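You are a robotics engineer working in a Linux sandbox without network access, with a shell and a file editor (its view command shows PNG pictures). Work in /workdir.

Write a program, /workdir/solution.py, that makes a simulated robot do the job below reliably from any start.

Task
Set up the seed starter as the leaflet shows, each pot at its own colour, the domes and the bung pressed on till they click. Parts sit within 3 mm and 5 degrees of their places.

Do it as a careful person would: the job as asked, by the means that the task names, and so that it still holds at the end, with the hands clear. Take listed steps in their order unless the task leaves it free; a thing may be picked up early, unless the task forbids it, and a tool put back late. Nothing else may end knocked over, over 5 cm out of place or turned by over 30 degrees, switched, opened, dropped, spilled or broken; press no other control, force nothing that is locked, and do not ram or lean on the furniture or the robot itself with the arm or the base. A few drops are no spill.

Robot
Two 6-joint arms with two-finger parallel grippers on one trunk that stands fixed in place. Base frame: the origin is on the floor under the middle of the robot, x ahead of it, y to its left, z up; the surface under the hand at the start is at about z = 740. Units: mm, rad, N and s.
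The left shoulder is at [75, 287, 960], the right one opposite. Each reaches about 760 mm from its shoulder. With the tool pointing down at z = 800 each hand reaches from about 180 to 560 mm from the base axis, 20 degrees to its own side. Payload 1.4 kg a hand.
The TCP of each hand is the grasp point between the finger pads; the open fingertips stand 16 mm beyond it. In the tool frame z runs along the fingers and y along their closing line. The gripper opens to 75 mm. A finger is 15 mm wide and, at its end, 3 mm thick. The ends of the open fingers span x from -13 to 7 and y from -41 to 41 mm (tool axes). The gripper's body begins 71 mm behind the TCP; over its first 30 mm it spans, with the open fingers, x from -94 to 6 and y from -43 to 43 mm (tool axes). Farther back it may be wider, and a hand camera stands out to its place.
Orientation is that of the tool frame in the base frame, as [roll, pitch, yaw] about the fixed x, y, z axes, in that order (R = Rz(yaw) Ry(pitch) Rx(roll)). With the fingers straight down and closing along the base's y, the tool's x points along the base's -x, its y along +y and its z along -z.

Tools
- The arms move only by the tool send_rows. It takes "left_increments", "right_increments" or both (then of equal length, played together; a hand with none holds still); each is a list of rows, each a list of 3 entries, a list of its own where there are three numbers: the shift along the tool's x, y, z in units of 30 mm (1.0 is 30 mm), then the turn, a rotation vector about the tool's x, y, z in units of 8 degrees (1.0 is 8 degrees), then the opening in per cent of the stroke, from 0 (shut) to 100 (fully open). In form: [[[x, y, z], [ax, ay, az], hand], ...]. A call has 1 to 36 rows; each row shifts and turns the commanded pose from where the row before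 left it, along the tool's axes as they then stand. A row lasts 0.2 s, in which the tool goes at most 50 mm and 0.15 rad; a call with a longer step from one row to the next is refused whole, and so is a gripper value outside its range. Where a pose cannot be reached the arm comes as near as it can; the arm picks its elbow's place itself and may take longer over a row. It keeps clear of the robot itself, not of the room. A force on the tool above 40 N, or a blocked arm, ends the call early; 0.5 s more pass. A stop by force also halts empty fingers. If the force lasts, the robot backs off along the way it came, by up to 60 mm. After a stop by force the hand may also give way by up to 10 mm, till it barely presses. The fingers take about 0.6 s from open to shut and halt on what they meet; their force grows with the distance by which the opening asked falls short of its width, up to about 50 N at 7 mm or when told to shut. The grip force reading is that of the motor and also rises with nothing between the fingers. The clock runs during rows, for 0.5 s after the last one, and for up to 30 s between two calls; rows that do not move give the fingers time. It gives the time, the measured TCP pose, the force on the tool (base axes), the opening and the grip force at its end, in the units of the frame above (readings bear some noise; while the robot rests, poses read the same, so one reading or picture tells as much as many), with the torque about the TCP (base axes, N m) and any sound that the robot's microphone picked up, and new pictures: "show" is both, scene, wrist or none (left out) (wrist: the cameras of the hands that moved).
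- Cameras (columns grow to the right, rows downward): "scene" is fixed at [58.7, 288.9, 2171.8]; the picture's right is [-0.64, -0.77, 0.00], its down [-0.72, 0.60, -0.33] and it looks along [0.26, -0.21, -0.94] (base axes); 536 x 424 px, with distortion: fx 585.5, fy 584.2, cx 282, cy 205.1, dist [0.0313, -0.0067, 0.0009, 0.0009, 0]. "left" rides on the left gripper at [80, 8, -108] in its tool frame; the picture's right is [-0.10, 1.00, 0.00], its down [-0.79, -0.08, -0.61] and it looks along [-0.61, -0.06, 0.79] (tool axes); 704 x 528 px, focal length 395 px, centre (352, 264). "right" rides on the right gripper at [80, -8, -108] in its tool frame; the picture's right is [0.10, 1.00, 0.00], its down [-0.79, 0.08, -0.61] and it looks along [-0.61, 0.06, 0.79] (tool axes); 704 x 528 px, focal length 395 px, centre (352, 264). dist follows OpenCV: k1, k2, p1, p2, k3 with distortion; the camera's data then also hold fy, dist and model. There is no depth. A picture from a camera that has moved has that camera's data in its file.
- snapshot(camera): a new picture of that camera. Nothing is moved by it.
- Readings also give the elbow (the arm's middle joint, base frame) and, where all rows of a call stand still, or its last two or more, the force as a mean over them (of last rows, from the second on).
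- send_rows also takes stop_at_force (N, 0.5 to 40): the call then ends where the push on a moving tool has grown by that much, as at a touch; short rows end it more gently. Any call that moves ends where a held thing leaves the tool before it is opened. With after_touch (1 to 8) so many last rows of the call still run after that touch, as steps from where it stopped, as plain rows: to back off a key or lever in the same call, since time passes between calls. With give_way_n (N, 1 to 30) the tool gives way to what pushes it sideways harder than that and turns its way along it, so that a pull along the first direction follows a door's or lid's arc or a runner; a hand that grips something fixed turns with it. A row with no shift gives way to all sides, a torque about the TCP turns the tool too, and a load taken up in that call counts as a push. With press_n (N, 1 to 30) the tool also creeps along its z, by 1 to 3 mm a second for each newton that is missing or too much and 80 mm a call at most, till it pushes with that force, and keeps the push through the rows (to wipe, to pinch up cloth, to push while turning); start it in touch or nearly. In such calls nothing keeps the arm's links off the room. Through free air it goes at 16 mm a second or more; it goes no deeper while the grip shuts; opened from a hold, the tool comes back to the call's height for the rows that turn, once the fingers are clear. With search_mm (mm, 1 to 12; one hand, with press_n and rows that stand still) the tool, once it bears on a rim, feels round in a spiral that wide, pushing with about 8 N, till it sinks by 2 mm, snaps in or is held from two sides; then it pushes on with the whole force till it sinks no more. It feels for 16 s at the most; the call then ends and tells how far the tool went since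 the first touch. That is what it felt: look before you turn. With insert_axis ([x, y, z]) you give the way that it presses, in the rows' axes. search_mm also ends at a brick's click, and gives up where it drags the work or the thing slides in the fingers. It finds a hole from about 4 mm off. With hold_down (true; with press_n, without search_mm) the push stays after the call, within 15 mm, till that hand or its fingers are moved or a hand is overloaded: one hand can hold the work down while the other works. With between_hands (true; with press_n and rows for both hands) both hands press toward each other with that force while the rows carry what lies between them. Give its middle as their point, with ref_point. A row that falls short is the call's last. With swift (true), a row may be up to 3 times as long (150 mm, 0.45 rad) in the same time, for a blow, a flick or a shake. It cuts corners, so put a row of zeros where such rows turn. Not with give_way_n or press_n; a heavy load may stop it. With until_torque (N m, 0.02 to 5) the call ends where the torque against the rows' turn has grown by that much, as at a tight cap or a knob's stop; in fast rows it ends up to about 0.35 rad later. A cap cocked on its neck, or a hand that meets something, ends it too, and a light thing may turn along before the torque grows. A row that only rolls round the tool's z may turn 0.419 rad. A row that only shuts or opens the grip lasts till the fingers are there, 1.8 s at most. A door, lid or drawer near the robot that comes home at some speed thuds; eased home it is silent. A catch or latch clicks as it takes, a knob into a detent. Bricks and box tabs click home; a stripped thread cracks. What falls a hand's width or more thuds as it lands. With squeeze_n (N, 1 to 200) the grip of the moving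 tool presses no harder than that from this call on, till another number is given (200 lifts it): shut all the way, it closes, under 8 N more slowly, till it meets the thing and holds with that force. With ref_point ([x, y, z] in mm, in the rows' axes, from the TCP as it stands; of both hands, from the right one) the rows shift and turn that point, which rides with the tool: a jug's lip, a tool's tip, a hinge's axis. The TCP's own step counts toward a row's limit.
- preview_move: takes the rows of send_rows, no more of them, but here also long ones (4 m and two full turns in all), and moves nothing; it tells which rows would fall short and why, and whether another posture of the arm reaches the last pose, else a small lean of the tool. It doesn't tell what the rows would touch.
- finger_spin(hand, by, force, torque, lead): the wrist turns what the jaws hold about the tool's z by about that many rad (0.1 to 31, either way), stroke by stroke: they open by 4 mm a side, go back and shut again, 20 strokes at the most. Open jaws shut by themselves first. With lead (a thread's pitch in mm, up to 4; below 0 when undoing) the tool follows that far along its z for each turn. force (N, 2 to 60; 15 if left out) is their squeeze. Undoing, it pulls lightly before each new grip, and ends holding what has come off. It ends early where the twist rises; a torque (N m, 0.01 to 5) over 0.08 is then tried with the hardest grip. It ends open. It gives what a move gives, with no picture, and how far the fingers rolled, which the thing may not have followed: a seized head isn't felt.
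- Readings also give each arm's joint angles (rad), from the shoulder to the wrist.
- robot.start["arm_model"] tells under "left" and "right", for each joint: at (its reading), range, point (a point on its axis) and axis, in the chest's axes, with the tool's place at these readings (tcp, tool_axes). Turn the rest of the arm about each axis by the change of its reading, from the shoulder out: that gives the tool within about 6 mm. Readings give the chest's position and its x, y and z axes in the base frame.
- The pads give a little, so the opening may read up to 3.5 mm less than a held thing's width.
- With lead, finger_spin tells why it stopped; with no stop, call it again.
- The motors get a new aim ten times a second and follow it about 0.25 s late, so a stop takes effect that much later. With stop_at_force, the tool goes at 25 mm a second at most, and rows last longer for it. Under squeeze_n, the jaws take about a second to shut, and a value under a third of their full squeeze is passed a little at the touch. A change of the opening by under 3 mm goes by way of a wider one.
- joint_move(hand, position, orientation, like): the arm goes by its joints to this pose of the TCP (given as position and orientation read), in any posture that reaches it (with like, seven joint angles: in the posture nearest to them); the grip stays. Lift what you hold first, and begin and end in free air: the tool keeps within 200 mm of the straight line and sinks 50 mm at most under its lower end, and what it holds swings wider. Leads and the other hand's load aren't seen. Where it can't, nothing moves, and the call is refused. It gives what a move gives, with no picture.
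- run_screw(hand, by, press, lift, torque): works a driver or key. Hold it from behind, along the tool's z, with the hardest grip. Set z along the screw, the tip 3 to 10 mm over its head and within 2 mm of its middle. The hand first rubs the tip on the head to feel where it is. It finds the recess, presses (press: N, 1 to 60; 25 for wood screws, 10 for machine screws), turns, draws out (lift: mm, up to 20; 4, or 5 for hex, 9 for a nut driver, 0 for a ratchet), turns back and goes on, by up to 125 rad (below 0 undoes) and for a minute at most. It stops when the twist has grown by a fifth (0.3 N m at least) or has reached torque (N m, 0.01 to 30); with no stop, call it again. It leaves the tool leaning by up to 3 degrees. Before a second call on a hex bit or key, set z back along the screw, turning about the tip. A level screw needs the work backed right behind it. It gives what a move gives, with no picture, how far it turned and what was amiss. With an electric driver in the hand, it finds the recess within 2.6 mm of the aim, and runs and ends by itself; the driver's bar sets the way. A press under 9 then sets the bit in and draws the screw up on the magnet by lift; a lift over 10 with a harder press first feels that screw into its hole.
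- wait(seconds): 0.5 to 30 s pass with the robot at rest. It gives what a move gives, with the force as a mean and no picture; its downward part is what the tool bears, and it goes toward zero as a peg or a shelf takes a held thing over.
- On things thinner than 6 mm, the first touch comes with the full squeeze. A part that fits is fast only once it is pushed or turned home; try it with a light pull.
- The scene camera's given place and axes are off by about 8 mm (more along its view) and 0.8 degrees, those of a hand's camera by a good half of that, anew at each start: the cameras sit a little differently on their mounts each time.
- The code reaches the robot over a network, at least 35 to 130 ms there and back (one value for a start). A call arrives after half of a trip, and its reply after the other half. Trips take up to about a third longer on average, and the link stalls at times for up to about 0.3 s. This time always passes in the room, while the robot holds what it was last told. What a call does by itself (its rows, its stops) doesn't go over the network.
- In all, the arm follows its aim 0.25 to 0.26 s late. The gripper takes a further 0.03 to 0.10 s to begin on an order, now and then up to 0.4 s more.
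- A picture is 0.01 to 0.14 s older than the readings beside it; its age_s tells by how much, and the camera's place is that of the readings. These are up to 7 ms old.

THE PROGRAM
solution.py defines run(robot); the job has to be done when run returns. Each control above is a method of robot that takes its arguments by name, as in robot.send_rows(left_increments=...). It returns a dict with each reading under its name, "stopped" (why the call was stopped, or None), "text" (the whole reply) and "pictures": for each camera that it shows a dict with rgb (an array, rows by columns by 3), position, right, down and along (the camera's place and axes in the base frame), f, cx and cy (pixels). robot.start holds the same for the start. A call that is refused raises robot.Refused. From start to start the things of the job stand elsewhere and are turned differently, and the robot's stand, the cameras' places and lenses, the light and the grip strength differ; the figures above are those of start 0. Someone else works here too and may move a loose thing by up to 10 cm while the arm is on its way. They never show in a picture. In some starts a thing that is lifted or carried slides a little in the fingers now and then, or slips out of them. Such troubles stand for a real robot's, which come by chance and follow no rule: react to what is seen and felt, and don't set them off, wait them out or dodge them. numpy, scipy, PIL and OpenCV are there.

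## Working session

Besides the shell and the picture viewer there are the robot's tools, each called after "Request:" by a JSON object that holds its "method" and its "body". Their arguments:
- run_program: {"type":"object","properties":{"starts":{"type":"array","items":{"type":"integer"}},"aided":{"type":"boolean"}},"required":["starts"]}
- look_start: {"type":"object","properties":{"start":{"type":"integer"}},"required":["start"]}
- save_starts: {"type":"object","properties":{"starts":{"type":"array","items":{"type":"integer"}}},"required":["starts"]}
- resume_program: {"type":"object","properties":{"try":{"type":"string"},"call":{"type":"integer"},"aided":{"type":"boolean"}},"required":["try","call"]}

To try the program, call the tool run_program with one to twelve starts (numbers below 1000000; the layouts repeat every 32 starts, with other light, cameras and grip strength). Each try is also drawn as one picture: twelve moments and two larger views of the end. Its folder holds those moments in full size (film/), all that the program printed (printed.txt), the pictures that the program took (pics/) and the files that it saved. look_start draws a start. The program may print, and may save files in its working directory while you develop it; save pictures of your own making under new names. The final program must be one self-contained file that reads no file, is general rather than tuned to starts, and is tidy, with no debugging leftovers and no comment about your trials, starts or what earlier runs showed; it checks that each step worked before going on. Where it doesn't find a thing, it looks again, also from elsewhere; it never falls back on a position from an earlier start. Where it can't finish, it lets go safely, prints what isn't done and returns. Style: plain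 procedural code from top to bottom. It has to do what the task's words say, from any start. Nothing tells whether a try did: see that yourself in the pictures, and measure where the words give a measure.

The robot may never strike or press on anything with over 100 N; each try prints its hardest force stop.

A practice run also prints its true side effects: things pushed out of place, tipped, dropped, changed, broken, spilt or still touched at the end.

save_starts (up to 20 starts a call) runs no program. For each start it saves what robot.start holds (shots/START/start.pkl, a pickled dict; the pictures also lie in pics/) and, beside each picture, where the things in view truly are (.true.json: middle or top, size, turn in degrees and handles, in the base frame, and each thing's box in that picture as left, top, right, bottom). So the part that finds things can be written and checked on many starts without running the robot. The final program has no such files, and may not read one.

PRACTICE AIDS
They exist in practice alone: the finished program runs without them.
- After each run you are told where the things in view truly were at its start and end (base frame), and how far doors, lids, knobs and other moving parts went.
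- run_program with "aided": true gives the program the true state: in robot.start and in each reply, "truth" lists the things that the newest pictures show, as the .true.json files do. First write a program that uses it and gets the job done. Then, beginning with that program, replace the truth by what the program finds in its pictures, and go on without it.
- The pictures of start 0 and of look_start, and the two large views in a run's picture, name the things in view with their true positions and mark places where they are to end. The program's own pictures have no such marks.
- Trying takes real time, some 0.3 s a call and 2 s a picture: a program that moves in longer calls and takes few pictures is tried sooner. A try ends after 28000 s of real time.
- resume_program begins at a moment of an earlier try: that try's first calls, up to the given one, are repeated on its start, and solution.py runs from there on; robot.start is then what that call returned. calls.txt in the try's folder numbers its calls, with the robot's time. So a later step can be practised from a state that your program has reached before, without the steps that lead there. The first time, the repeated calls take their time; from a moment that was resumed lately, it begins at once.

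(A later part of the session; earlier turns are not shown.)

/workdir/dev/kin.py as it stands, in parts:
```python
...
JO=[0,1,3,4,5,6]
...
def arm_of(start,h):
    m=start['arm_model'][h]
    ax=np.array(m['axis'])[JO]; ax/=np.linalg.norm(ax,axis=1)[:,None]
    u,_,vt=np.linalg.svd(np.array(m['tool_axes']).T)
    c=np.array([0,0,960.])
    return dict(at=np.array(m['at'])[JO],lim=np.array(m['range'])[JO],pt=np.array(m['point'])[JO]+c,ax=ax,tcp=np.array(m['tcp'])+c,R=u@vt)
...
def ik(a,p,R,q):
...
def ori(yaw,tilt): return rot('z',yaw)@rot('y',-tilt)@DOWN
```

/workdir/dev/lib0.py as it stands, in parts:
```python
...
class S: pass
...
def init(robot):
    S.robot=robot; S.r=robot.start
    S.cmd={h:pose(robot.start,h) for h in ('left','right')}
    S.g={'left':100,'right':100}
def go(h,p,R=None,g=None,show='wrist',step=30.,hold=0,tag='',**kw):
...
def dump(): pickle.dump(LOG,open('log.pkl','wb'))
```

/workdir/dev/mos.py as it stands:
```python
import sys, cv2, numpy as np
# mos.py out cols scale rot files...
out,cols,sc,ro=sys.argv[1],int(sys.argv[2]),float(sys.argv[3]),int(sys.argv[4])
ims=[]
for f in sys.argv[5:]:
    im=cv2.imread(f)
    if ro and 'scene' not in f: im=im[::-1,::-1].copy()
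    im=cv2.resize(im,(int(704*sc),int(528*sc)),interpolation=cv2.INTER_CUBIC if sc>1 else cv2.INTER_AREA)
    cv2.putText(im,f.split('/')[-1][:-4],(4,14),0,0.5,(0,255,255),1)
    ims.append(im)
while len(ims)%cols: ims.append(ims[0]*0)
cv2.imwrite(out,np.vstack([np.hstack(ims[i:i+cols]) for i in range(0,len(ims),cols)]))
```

View /workdir/dev/m.png

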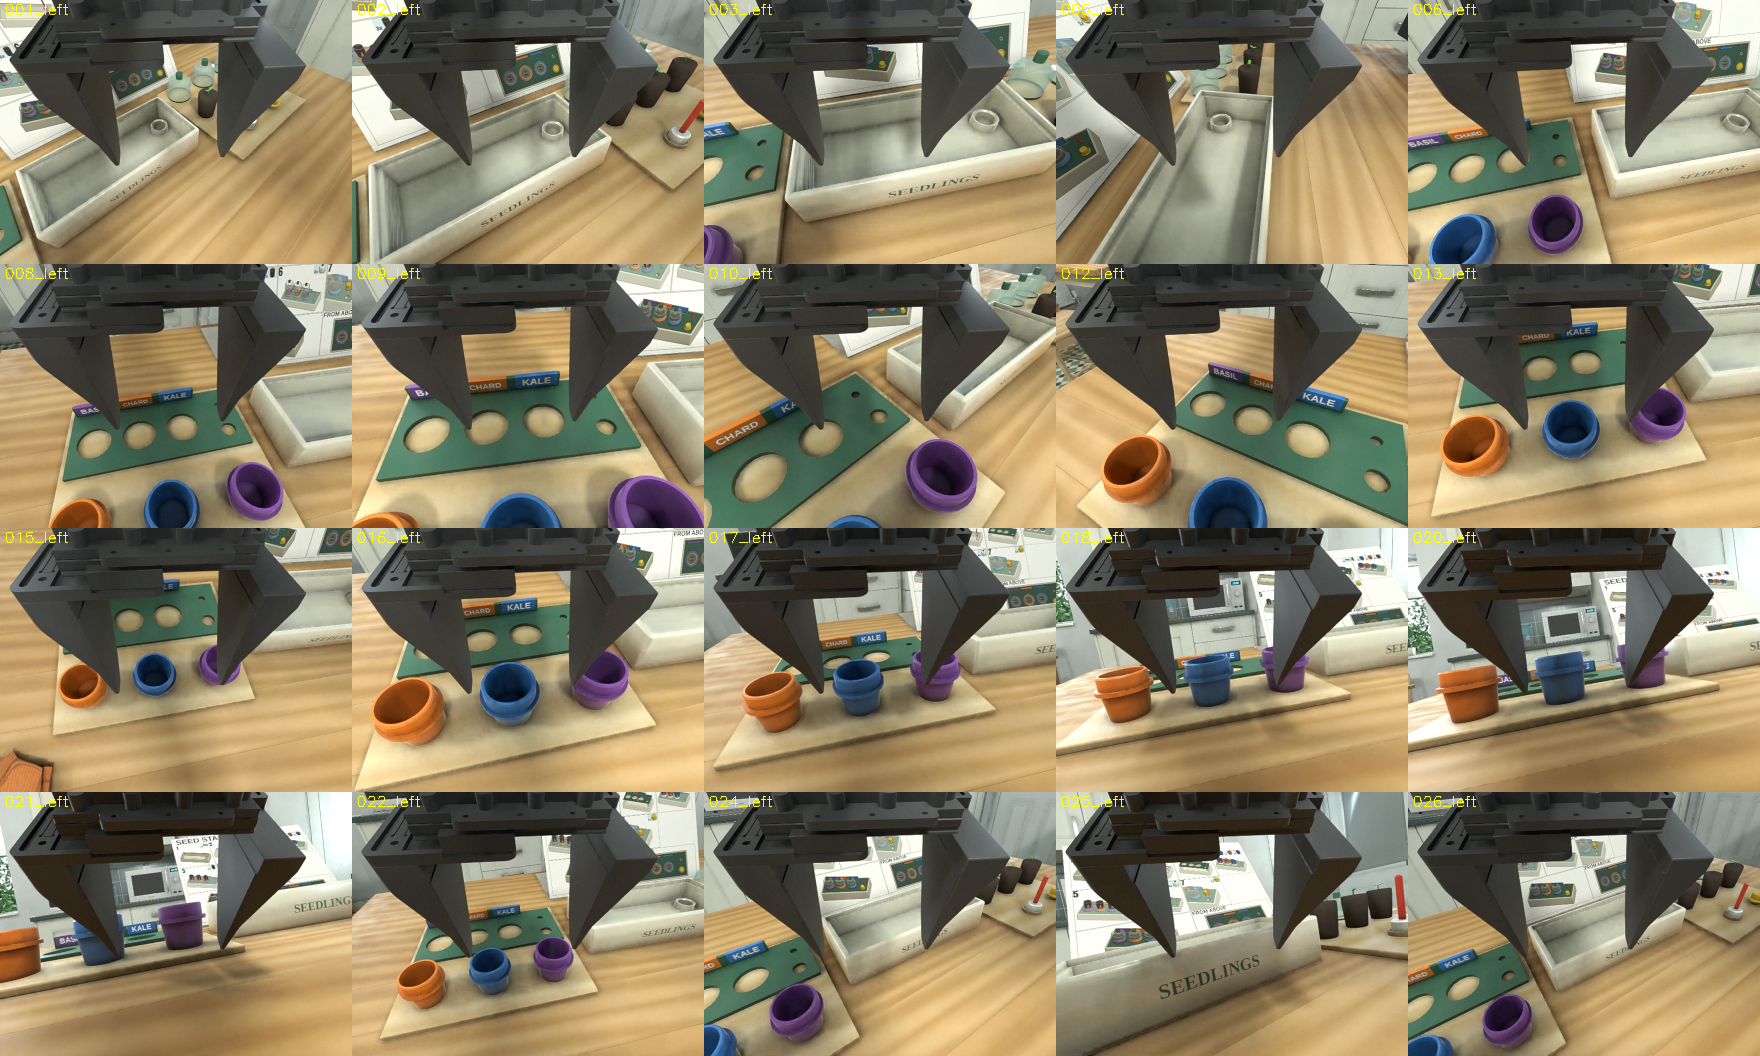

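View /workdir/dev/m2.png

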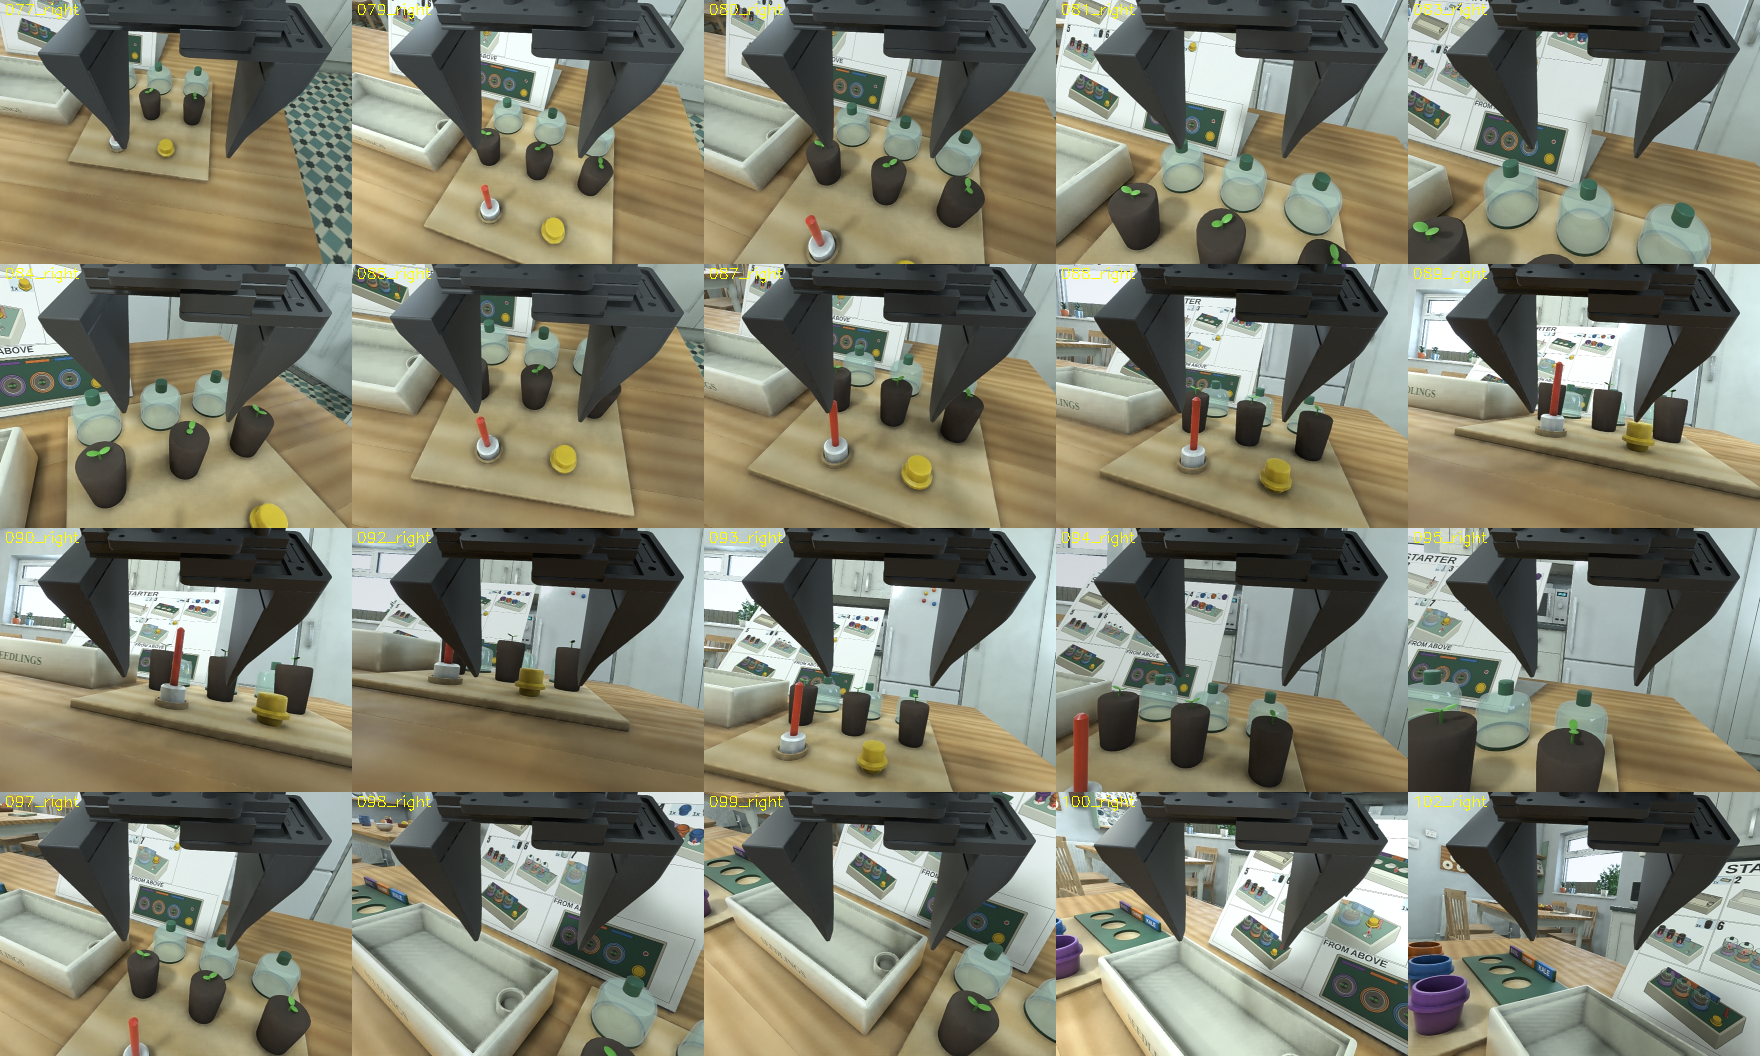

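```bash
cd /workdir; cat > dev/crop.py <<'E'
import sys, cv2, numpy as np
# crop.py out cols cell file:x0,y0,size ...   (coords in 180-rotated picture)
out,cols,cell=sys.argv[1],int(sys.argv[2]),int(sys.argv[3])
ims=[]
for s in sys.argv[4:]:
    f,c=s.split(':'); x,y,w=map(int,c.split(','))
    im=cv2.imread(f)
    if 'scene' not in f: im=im[::-1,::-1]
    im=cv2.copyMakeBorder(im,0,400,0,400,0)[y:y+w,x:x+w]
    im=cv2.resize(im,(cell,cell),interpolation=cv2.INTER_CUBIC)
    cv2.putText(im,f.split('/')[-1][:-4],(4,14),0,0.5,(0,255,255),1)
    ims.append(im)
while len(ims)%cols: ims.append(ims[0]*0)
cv2.imwrite(out,np.vstack([np.hstack(ims[i:i+cols]) for i in range(0,len(ims),cols)]))
E
P=runs/005_start5/pics; python3 dev/crop.py dev/m.png 3 520 $P/020_left.png:240,220,150 $P/016_left.png:235,255,160 $P/090_right.png:470,300,130 $P/090_right.png:260,190,190 $P/095_right.png:120,280,170 $P/083_right.png:280,290,170 $P/098_right.png:240,330,190 $P/010_left.png:100,200,220 $P/003_left.png:150,200,240
```

```text
(no output)
```

View /workdir/dev/m.png

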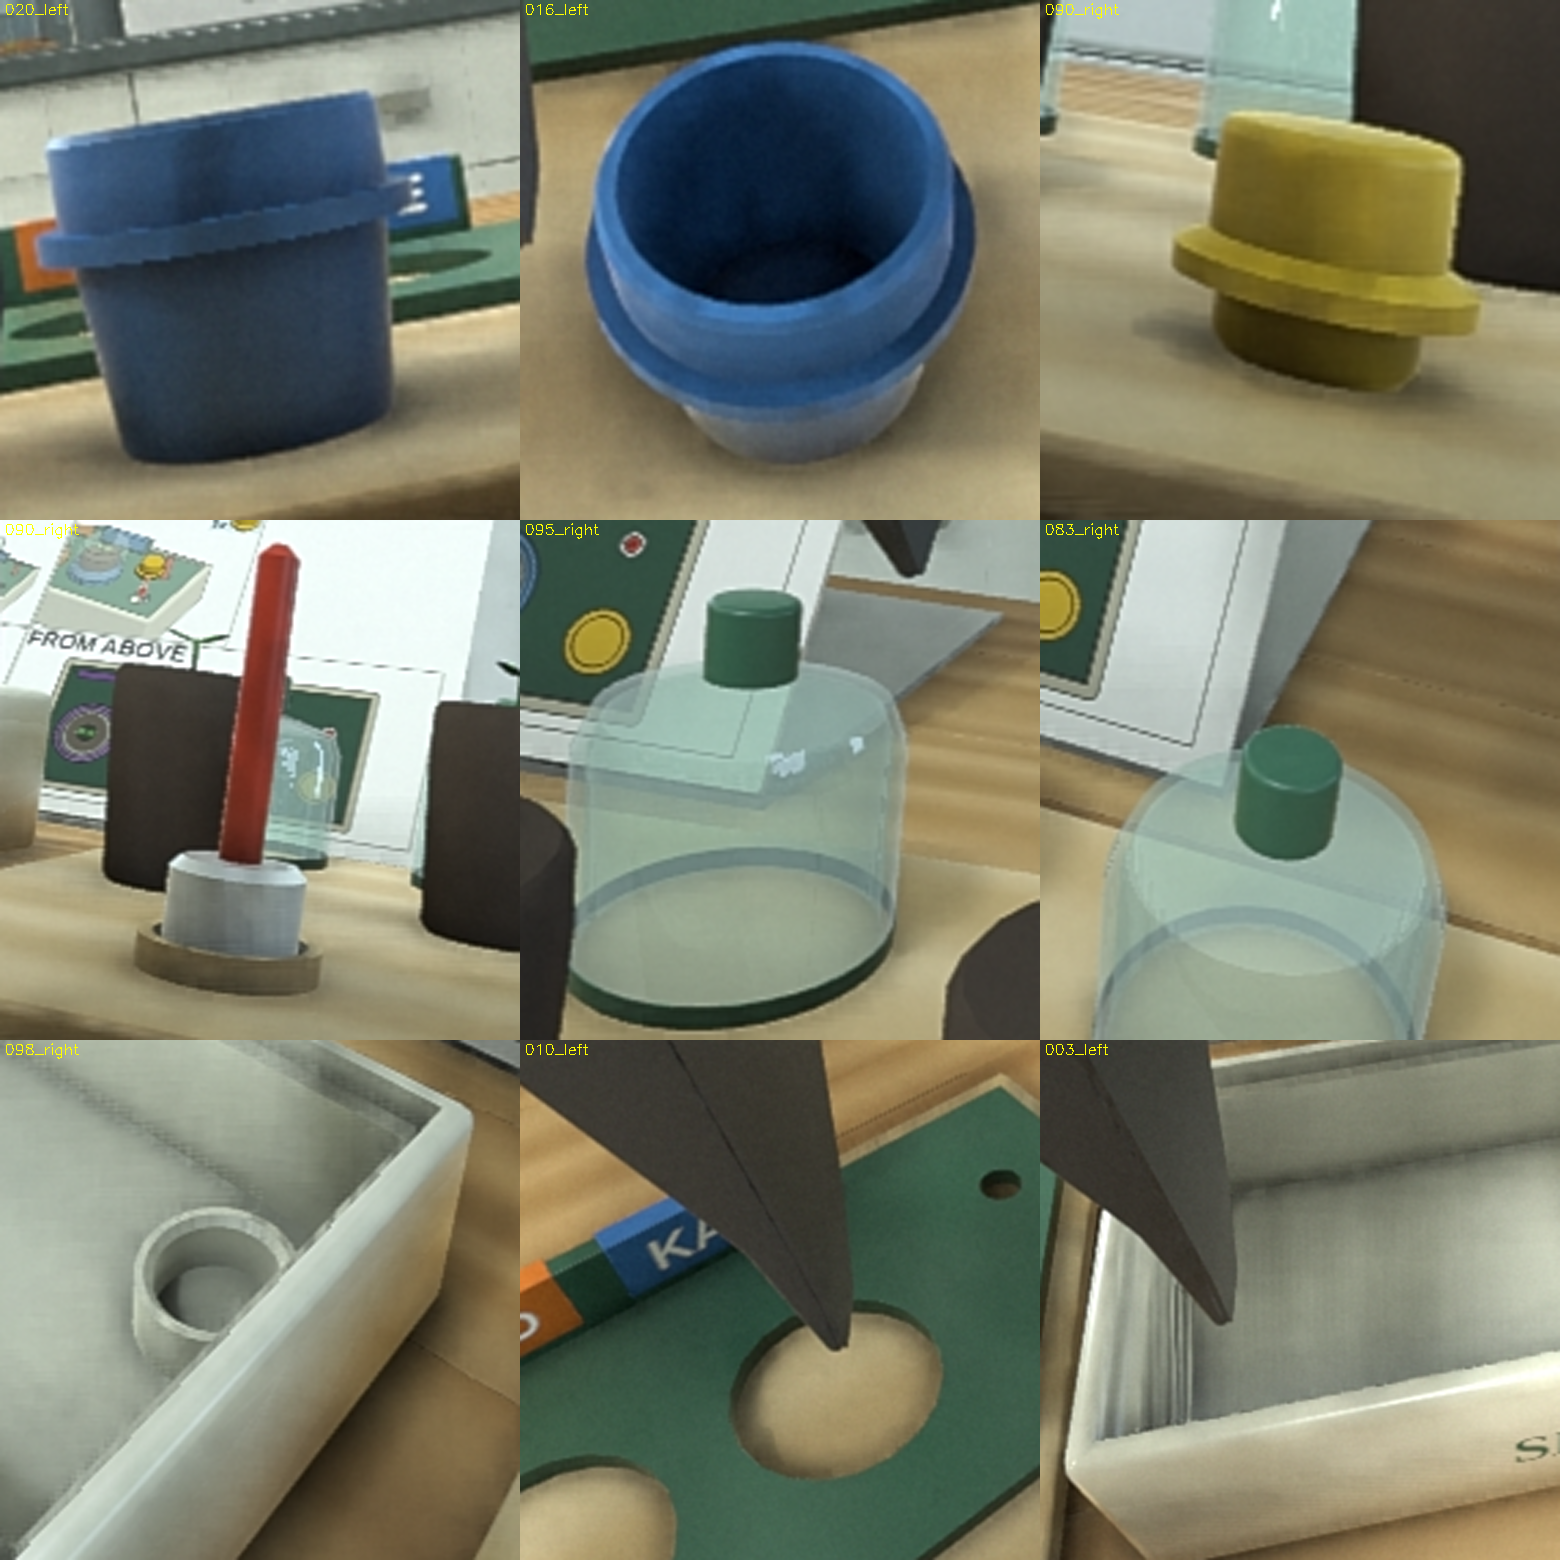

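```bash
cd /workdir; cat > dev/col.py <<'E'
import cv2,numpy as np,pickle,json
P='runs/005_start5/pics/'
def s(f,x,y):
    im=cv2.imread(P+f+'.png')[::-1,::-1,::-1].astype(float)
    c=im[y-1:y+2,x-1:x+2].reshape(-1,3).mean(0); L=np.log(c+8)
    return f"{c.round()} u{L[0]-L[1]:.2f} v{L[2]-L[1]:.2f}"
for n,f,x,y in [('deck','009_left',300,360),('board','009_left',230,440),('wood','009_left',60,260),('blue','016_left',310,365),('orange','016_left',110,410),('purple','016_left',510,335),('finger','016_left',150,180),('trough','003_left',300,400),('trough in','003_left',350,280),('comp','081_right',340,490),('knob','083_right',362,330),('dome','083_right',362,400),('bung','085_right',425,385),('stem','090_right',355,270),('fl','090_right',345,335),('board','085_right',340,440),('wood','085_right',640,440)]:
    print(n,s(f,x,y))
for k in range(0,32):
    st=pickle.load(open(f'shots/{k}/start.pkl','rb')); o=[]
    for c in ('scene','left','right'):
        im=st['pictures'][c]['rgb'].astype(float); L=np.log(im+8); u=L[...,0]-L[...,1]; v=L[...,2]-L[...,1]
        m=(u>.08)&(v<-.2)&(u<.45)
        o.append(f"{c[0]} u{np.median(u[m]):.2f} v{np.median(v[m]):.2f} G{np.median(im[...,1][m]):.0f} sat{(im.max(2)>252).mean():.2f}")
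    if k%2==0: print(k,' | '.join(o))
E
python3 dev/col.py
```

```text
deck [61. 95. 75.] u-0.40 v-0.22
board [203. 181. 129.] u0.11 v-0.32
wood [222. 189. 138.] u0.15 v-0.30
blue [ 49.  80. 115.] u-0.44 v0.33
orange [185.  95.  28.] u0.62 v-1.06
purple [ 88.  55. 108.] u0.42 v0.61
finger [62. 61. 58.] u0.02 v-0.04
trough [180. 171. 140.] u0.05 v-0.19
trough in [167. 172. 152.] u-0.03 v-0.11
comp [70. 66. 60.] u0.04 v-0.09
knob [115. 126. 121.] u-0.09 v-0.04
dome [ 75. 104.  87.] u-0.30 v-0.16
bung [193. 177.  57.] u0.08 v-1.05
stem [116.  49.  38.] u0.78 v-0.21
fl [107. 114. 110.] u-0.06 v-0.03
board [171. 163. 127.] u0.05 v-0.23
wood [133. 118.  85.] u0.11 v-0.30
0 s u0.16 v-0.37 G130 sat0.00 | l u0.21 v-0.42 G103 sat0.00 | r u0.27 v-0.46 G114 sat0.00
2 s u0.19 v-0.38 G106 sat0.00 | l u0.20 v-0.39 G105 sat0.00 | r u0.15 v-0.37 G96 sat0.00
4 s u0.17 v-0.40 G123 sat0.00 | l u0.23 v-0.40 G158 sat0.02 | r u0.22 v-0.42 G134 sat0.00
6 s u0.22 v-0.42 G154 sat0.17 | l u0.23 v-0.46 G149 sat0.00 | r u0.21 v-0.43 G139 sat0.00
8 s u0.21 v-0.37 G129 sat0.00 | l u0.19 v-0.35 G112 sat0.00 | r u0.20 v-0.37 G151 sat0.01
10 s u0.13 v-0.31 G137 sat0.02 | l u0.19 v-0.34 G123 sat0.00 | r u0.17 v-0.32 G118 sat0.00
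12 s u0.21 v-0.40 G137 sat0.02 | l u0.18 v-0.40 G106 sat0.00 | r u0.20 v-0.42 G108 sat0.00
14 s u0.21 v-0.41 G118 sat0.00 | l u0.10 v-0.37 G108 sat0.00 | r u0.21 v-0.44 G119 sat0.00
16 s u0.19 v-0.37 G117 sat0.00 | l u0.16 v-0.33 G125 sat0.00 | r u0.18 v-0.34 G116 sat0.00
18 s u0.25 v-0.43 G111 sat0.00 | l u0.19 v-0.38 G119 sat0.00 | r u0.19 v-0.36 G124 sat0.00
20 s u0.16 v-0.35 G129 sat0.02 | l u0.16 v-0.35 G125 sat0.00 | r u0.18 v-0.35 G137 sat0.01
22 s u0.19 v-0.37 G117 sat0.00 | l u0.20 v-0.39 G112 sat0.00 | r u0.20 v-0.37 G105 sat0.00
24 s u0.17 v-0.37 G133 sat0.00 | l u0.14 v-0.38 G143 sat0.00 | r u0.12 v-0.35 G138 sat0.00
26 s u0.26 v-0.43 G135 sat0.03 | l u0.21 v-0.41 G141 sat0.00 | r u0.19 v-0.39 G151 sat0.01
28 s u0.21 v-0.40 G154 sat0.04 | l u0.20 v-0.43 G135 sat0.00 | r u0.20 v-0.41 G178 sat0.06
30 s u0.16 v-0.38 G119 sat0.02 | l u0.14 v-0.36 G116 sat0.00 | r u0.18 v-0.41 G138 sat0.00
```

```bash
cd /workdir; cat dev/kin.py dev/lib0.py > solution.py; cat >> solution.py <<'E'
def run(robot):
    init(robot)
    A={h:arm_of(robot.start,h) for h in ('left','right')}
    def safe(h,p,R,**kw):
        p=np.array(p,float)
        q,e=ik(A[h],p,R,np.array(S.r[h+'_joint angles'])[JO])
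        if e>.1 or q[2]<.3 or q[3]>1.52: print('skip',h,p,q.round(2),e); return
        go(h,p,R,hold=4,**kw)
    safe('left',[300,250,900],ori(0,-15),show=None)
    safe('right',[300,-250,900],ori(0,-15),show=None)
    for h,y in (('left',100),('right',-100)):
        safe(h,[260,y,800],ori(0,-25),show=None)
        for g in (100,75,50,25,0):
            safe(h,[260,y,800],ori(0,-25),g=g)
        safe(h,[300,2.5*y,900],ori(0,-15),g=100,show=None)
    # the right camera looks at the left gripper from the side
    safe('left',[400,60,880],ori(0,10),g=100,show=None)
    safe('right',[400,-80,900],ori(80,45))
    safe('right',[400,-60,860],ori(80,45))
    safe('left',[400,60,880],ori(0,10),g=0,show=None)
    safe('right',[400,-40,860],ori(80,45))
    safe('right',[400,-100,880],ori(80,45),show=None)
    safe('left',[400,60,880],ori(-45,10),g=60,show=None)
    safe('right',[400,-40,860],ori(80,45))
    dump()
E
```

```text
(no output)
```

Request:
{"method": "run_program", "body": {"starts": [5]}}

```text
start 5: the program ran to its end; ended at 55 s after 24 calls; force stops 0; side effects: none; picture: runs/006_start5/film.png
truly, at the start (base frame, mm): seed starter trough middle [552.0, 67.0, 768.0], turned -92.0 degrees; water level float middle [450.0, -185.0, 787.0], turned -90.0 degrees; seed starter deck middle [592.0, 369.0, 762.0], turned -90.0 degrees; purple starter pot middle [468.0, 279.0, 772.0], turned -90.0 degrees; compost block middle [535.0, -145.0, 782.0], turned -90.0 degrees; orange starter pot middle [468.0, 459.0, 772.0], turned -90.0 degrees; compost block middle [535.0, -230.0, 782.0], turned -40.0 degrees; blue starter pot middle [468.0, 369.0, 772.0], turned -90.0 degrees; compost block middle [535.0, -315.0, 782.0], turned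 10.0 degrees; seedling dome middle [623.0, -145.0, 780.0], turned -90.0 degrees; seedling dome middle [623.0, -230.0, 780.0], turned -90.0 degrees; seedling dome middle [623.0, -315.0, 780.0], turned -90.0 degrees; filler bung middle [450.0, -275.0, 761.0], turned -90.0 degrees; seed dome board middle [535.0, -230.0, 747.0], turned -90.0 degrees
truly, at the end (base frame, mm): seed starter trough middle [552.0, 67.0, 768.0], turned -92.0 degrees; seed starter deck middle [592.0, 369.0, 762.0], turned -90.0 degrees; purple starter pot middle [468.0, 279.0, 772.0], turned -90.0 degrees; compost block middle [535.0, -145.0, 782.0], turned -90.0 degrees; orange starter pot middle [468.0, 459.0, 772.0], turned -90.0 degrees; compost block middle [535.0, -230.0, 782.0], turned -40.0 degrees; blue starter pot middle [468.0, 369.0, 772.0], turned -90.0 degrees; compost block middle [535.0, -315.0, 782.0], turned 10.0 degrees; seedling dome middle [623.0, -145.0, 780.0], turned -90.0 degrees; seedling dome middle [623.0, -230.0, 780.0], turned -90.0 degrees; seedling dome middle [623.0, -315.0, 780.0], turned -90.0 degrees; filler bung middle [450.0, -275.0, 761.0], turned -90.0 degrees; seed dome board middle [535.0, -230.0, 747.0], turned -90.0 degrees; seed pot board middle [540.0, 369.0, 744.0], turned -90.0 degrees; seed starter leaflet middle [791.0, 3.0, 873.0], turned -92.0 degrees
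3] rerr [ 0.6 -0.5 -0.1] F [-1.6, 1.8, 0.5] open 74.9 0.1 None
 left t 10.4 cmd [260. 100. 800.] err [0.3 3.5 2.3] rerr [ 0.6 -0.5 -0.1] F [-1.0, 1.9, 0.5] open 74.9 0.1 None
 left t 12.2 cmd [260. 100. 800.] err [0.1 3.2 2.3] rerr [ 0.6 -0.5 -0.2] F [-1.6, 0.6, 0.3] open 56.2 0.0 None
 left t 14.0 cmd [260. 100. 800.] err [0.2 3.1 2.2] rerr [ 0.6 -0.5 -0.1] F [-1.3, 0.1, 0.4] open 37.8 0.1 None
 left t 15.8 cmd [260. 100. 800.] err [0.1 2.7 2.1] rerr [ 0.6 -0.5 -0.2] F [-0.7, 0.9, 0.6] open 19.1 0.0 None
 left t 17.8 cmd [260. 100. 800.] err [0.1 2.6 2. ] rerr [ 0.6 -0.5 -0.2] F [-1.6, 1.0, 0.7] open 0.0 40.3 None
 left t 20.6 cmd [300. 250. 900.] err [-2.8 -3.  -6.8] rerr [-0.4  1.   0.2] F [0.5, -0.6, -1.7] open 74.9 0.0 None
 right t 23.4 cmd [ 260. -100.  800.] err [-0.2 -4.1  3.3] rerr [-0.3 -0.1 -0.1] F [-1.8, -1.4, 1.9] open 74.9 0.0 None
 right t 25.0 cmd [ 260. -100.  800.] err [-0.2 -4.   3.3] rerr [-0.3 -0.1 -0.1] F [-2.1, -2.2, 1.1] open 74.9 0.0 None
 right t 26.8 cmd [ 260. -100.  800.] err [ 0.3 -3.4  2.9] rerr [-0.2 -0.3  0.1] F [-1.0, -0.4, 0.9] open 56.2 0.1 None
 right t 28.6 cmd [ 260. -100.  800.] err [ 0.9 -2.8  1.9] rerr [-0.2 -0.2  0.1] F [-1.9, -1.8, 0.9] open 37.8 0.0 None
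 right t 30.4 cmd [ 260. -100.  800.] err [ 0.8 -2.7  1.9] rerr [-0.2 -0.2  0.1] F [-1.3, -1.8, 1.6] open 19.1 0.1 None
 right t 32.3 cmd [ 260. -100.  800.] err [ 0.8 -2.6  1.9] rerr [-0.1 -0.2  0.1] F [-1.6, -1.8, 0.1] open 0.0 39.4 None
 right t 35.1 cmd [ 300. -250.  900.] err [-1.9  2.6 -4.6] rerr [-0.   0.8 -0. ] F [0.1, 0.4, -1.5] open 74.9 0.0 None
 left t 38.1 cmd [400.  60. 880.] err [-2.7  1.4  2.6] rerr [-0.5  0.7 -0.2] F [-2.8, 2.6, -0.6] open 74.9 0.0 None
 right t 42.5 cmd [400. -80. 900.] err [ 2.3 -2.3  3.4] rerr [ 0.  -0.5 -0.6] F [-0.5, -1.7, 0.7] open 74.9 0.1 None
 right t 44.3 cmd [400. -60. 860.] err [2.8 1.  7.7] rerr [ 0.8 -0.7  0.3] F [-0.1, -0.5, 0.9] open 74.9 0.0 None
 left t 46.3 cmd [400.  60. 880.] err [-1.3 -0.2  2.7] rerr [-0.6  0.5 -0.1] F [-2.6, 1.5, -0.8] open 0.0 40.7 None
 right t 47.9 cmd [400. -40. 860.] err [-3.  -1.8  1.6] rerr [0.3 0.5 0.3] F [-1.8, -1.0, 0.6] open 74.9 0.0 None
 right t 49.9 cmd [ 400. -100.  880.] err [ 3.   1.8 -2.8] rerr [-0.2  0.1 -0. ] F [1.7, 0.4, -1.4] open 74.9 0.0 None
 left t 52.7 cmd [400.  60. 880.] err [2.7 2.3 3.1] rerr [ 0.1 -0.6  1.1] F [-1.5, 1.5, 0.3] open 44.9 0.0 None
 right t 54.7 cmd [400. -40. 860.] err [-2.9 -3.   2. ] rerr [0.3 0.4 0.2] F [-3.1, -2.1, 0.4] open 74.9 0.0 None
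```

```bash
cd /workdir; P=runs/006_start5/pics; grep skip $P/../printed.txt; F=($(ls $P/*.png | tail -n +4)); echo ${F[@]##*/}; python3 dev/mos.py dev/m.png 3 0.85 1 ${F[0]} ${F[2]} ${F[4]} ${F[10]} ${F[12]} ${F[13]}
```

```text
005_left.png 006_left.png 008_left.png 009_left.png 010_left.png 015_right.png 016_right.png 017_right.png 019_right.png 020_right.png 024_right.png 026_right.png 028_right.png 032_right.png
```

View /workdir/dev/m.png

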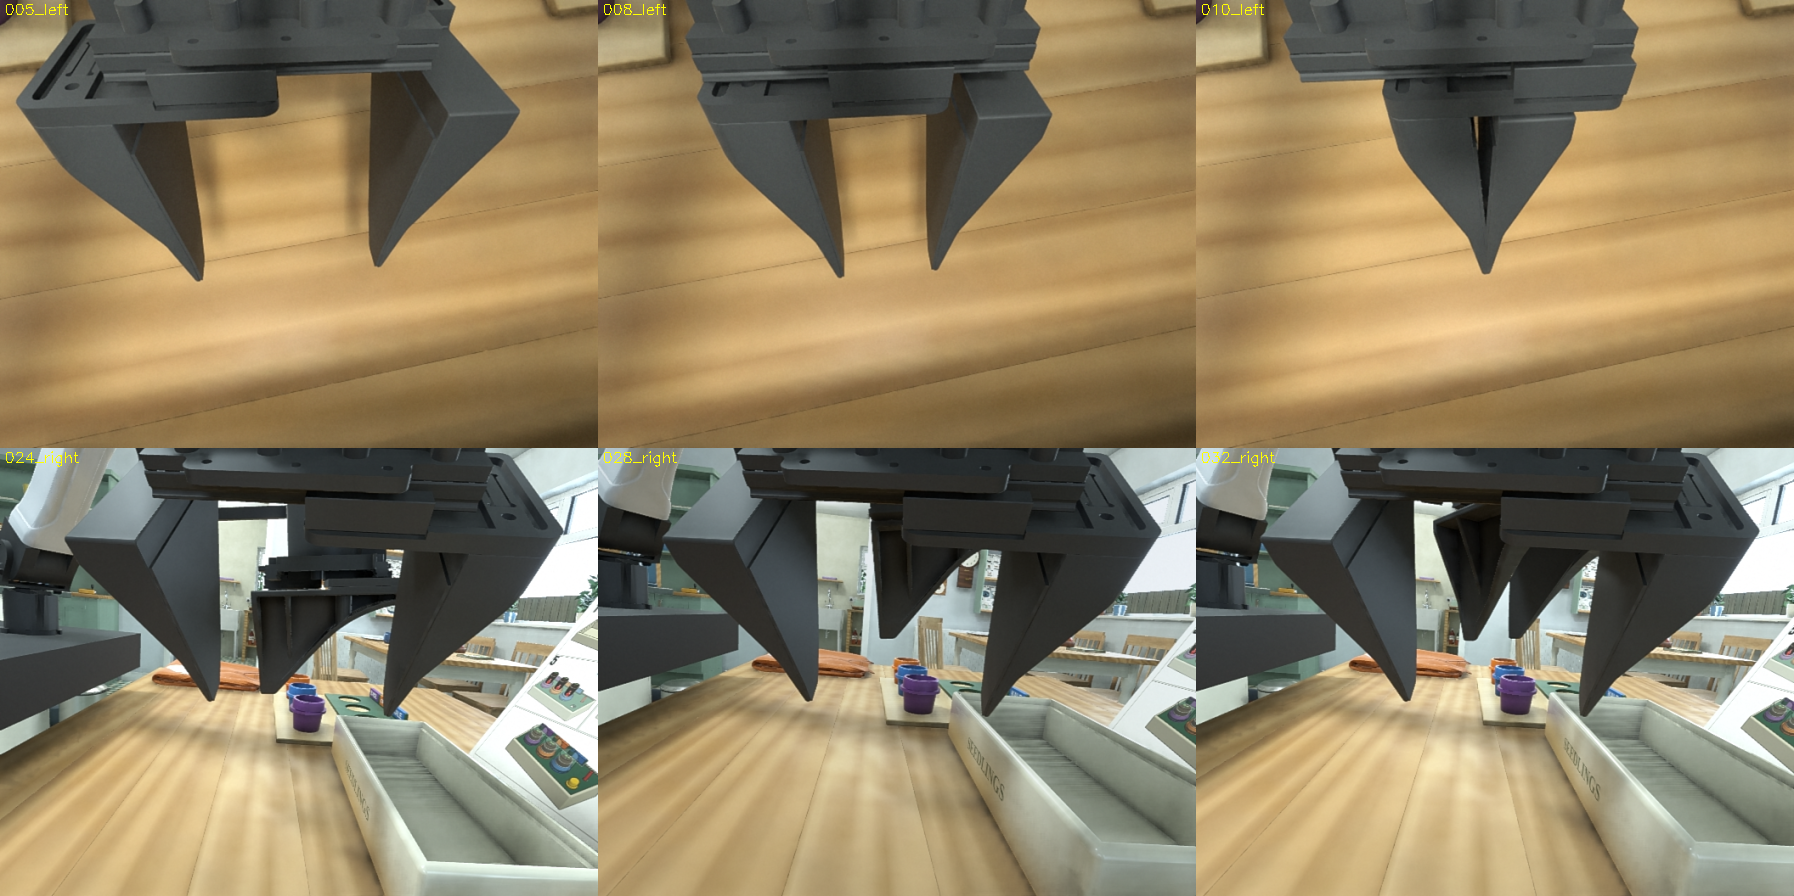

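```bash
cd /workdir; mkdir -p src; cat > dev/fing0.py <<'E'
import numpy as np
np.set_printoptions(precision=1,suppress=True)
c=np.array([80,8,-108.]);Rc=np.array([[-0.10,1,0],[-0.79,-0.08,-0.61],[-0.61,-0.06,0.79]]).T
import pickle
from scipy.spatial.transform import Rotation as Rot
st=pickle.load(open('shots/5/start.pkl','rb'))
for h in('left','right'):
    Rt=Rot.from_euler('xyz',st[h+'_orientation']).as_matrix();p=st['pictures'][h]
    print(Rt.T@(p['position']-st[h+'_position']),(Rt.T@np.array([p['right'],p['down'],p['along']]).T).T.round(4).tolist())
    if h=='left': c=Rt.T@(p['position']-st[h+'_position']);Rc=Rt.T@np.array([p['right'],p['down'],p['along']]).T
def ray(x,y):
    x=703-x/.85;y=527-y/.85
    d=Rc@np.array([(x-352)/394.9,(y-264)/394.9,1]);return d/np.linalg.norm(d)
def tri(a,b,s):
    A=0;B=0
    for px,o in((a,74.9),(b,37.8)):
        d=ray(*px);M=np.eye(3)-np.outer(d,d);A=A+M;B=B+M@(c-[0,s*o/2,0])
    return np.linalg.solve(A,B)
for n,a,b,s in [('A top',(17,103),(100,97),1),('A b1',(62,165),(124,159),1),('A b2',(168,245),(214,240),1),('A tip o',(197,280),(241,277),1),('A tip i',(203,279),(246,276),1),('A ib',(205,255),(246,250),1),('A it',(186,120),(231,120),1),('A slider',(278,115),(351,107),1),('A slider2',(276,72),(354,67),1),
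  ('B tip i',(375,266),(334,269),-1),('B tip o',(381,266),(339,269),-1),('B b2',(402,228),(355,232),-1),('B b1',(490,150),(438,150),-1),('B top',(520,110),(454,114),-1),('B ib',(369,240),(329,243),-1),('B near',(450,114),(379,117),-1),('A near',(114,124),(191,121),1)]:
    print(n,tri(a,b,s))
E
python3 dev/fing0.py;  P=runs/006_start5/pics; python3 dev/crop.py dev/m.png 3 560 $P/005_left.png:0,60,300 $P/005_left.png:380,40,300 $P/010_left.png:190,60,300 $P/005_left.png:180,260,90 $P/005_left.png:405,250,90 $P/024_right.png:280,110,200
```

```text
[  79.3    7.  -107.7] [[-0.0961, 0.9954, 0.0012], [-0.7869, -0.0752, -0.6125], [-0.6094, -0.0597, 0.7906]]
[  79.3   -7.5 -107.1] [[0.0985, 0.9951, 0.0009], [-0.7865, 0.0785, -0.6126], [-0.6096, 0.0595, 0.7905]]
A top [  4.4  27.  -63.9]
A b1 [ -4.2  33.8 -37.9]
A b2 [-2.3 14.8  5.3]
A tip o [ 7.4  5.6 19.7]
A tip i [ 5.6  3.8 22.3]
A ib [-6.4  3.6 20.9]
A it [-44.1   4.6 -23.1]
A slider [  6.1 -32.4 -58.4]
A slider2 [  2.8 -32.6 -67.3]
B tip i [ 5.8  2.7 22.7]
B tip o [ 7.9  1.1 19.5]
B b2 [ 5.1 -3.3 -3.5]
B b1 [ -5.1 -30.1 -32.3]
B top [  5.2 -23.3 -54.4]
B ib [-5.6  3.5 18.8]
B near [  8.5  -1.5 -57. ]
A near [  5.8   7.8 -57.4]
```

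View /workdir/dev/m.png

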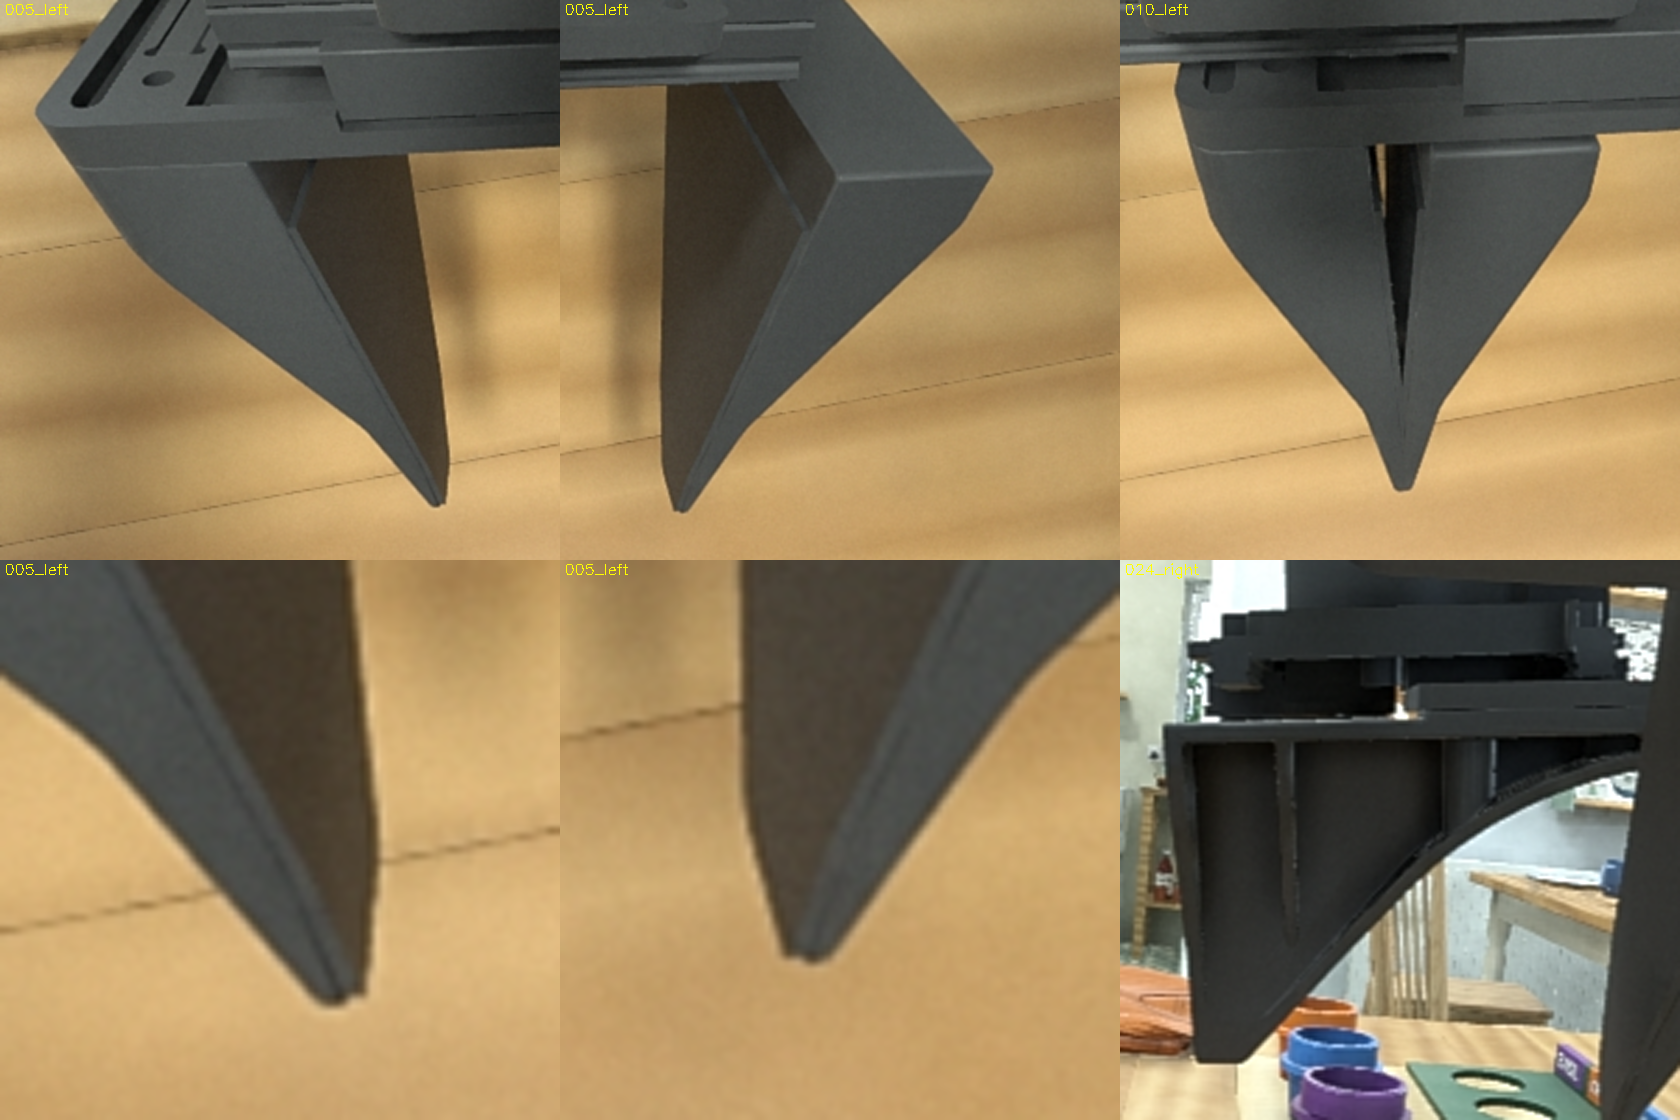

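```bash
cd /workdir; cat > dev/fing1.py <<'E'
import numpy as np, pickle, json, cv2, glob, sys
from scipy.spatial.transform import Rotation as Rot
from scipy.optimize import least_squares
from scipy.ndimage import map_coordinates
np.set_printoptions(precision=2,suppress=True,linewidth=150)
G=[]
for k in range(32):
    st=pickle.load(open(f'shots/{k}/start.pkl','rb'))
    for h in('left','right'):
        Rt=Rot.from_euler('xyz',st[h+'_orientation']).as_matrix();p=st['pictures'][h]
        c=Rt.T@(p['position']-st[h+'_position']);Rc=Rt.T@np.array([p['right'],p['down'],p['along']]).T
        G.append((k,h,c,Rc,p['rgb'],st[h+'_opening'],p['f'],p['cx'],p['cy']))
for h in('left','right'):
    g=[x for x in G if x[1]==h]
    Rm=Rot.from_matrix([x[3] for x in g]).mean()
    print(h,np.mean([x[2] for x in g],0),np.std([x[2] for x in g],0),np.degrees((Rot.from_matrix([x[3] for x in g])*Rm.inv()).as_rotvec()).std(0),{x[6:] for x in g});print(Rm.as_matrix().T.round(4).tolist())
g=[x for x in G if x[1]=='left']
m=np.mean([x[4] for x in g],0)[::-1,::-1]; m2=np.mean([x[4] for x in G if x[1]=='right'],0)[::-1]
cv2.imwrite('dev/m.png',np.hstack([m,m2])[...,::-1])
E
python3 dev/fing1.py
```

```text
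left [  79.72    7.83 -107.56] [0.92 0.62 0.74] [0.06 0.05 0.05] {(394.9, 352.0, 264.0)}
[[-0.0974, 0.9952, 0.0004], [-0.787, -0.0768, -0.6121], [-0.6092, -0.06, 0.7908]]
right [  79.82   -7.91 -107.21] [0.77 0.57 0.26] [0.06 0.05 0.04] {(394.9, 352.0, 264.0)}
[[0.0976, 0.9952, 0.0002], [-0.7868, 0.0772, -0.6124], [-0.6095, 0.0596, 0.7906]][ WARN:0@0.728] global loadsave.cpp:1063 imwrite_ Unsupported depth image for selected encoder is fallbacked to CV_8U.
```

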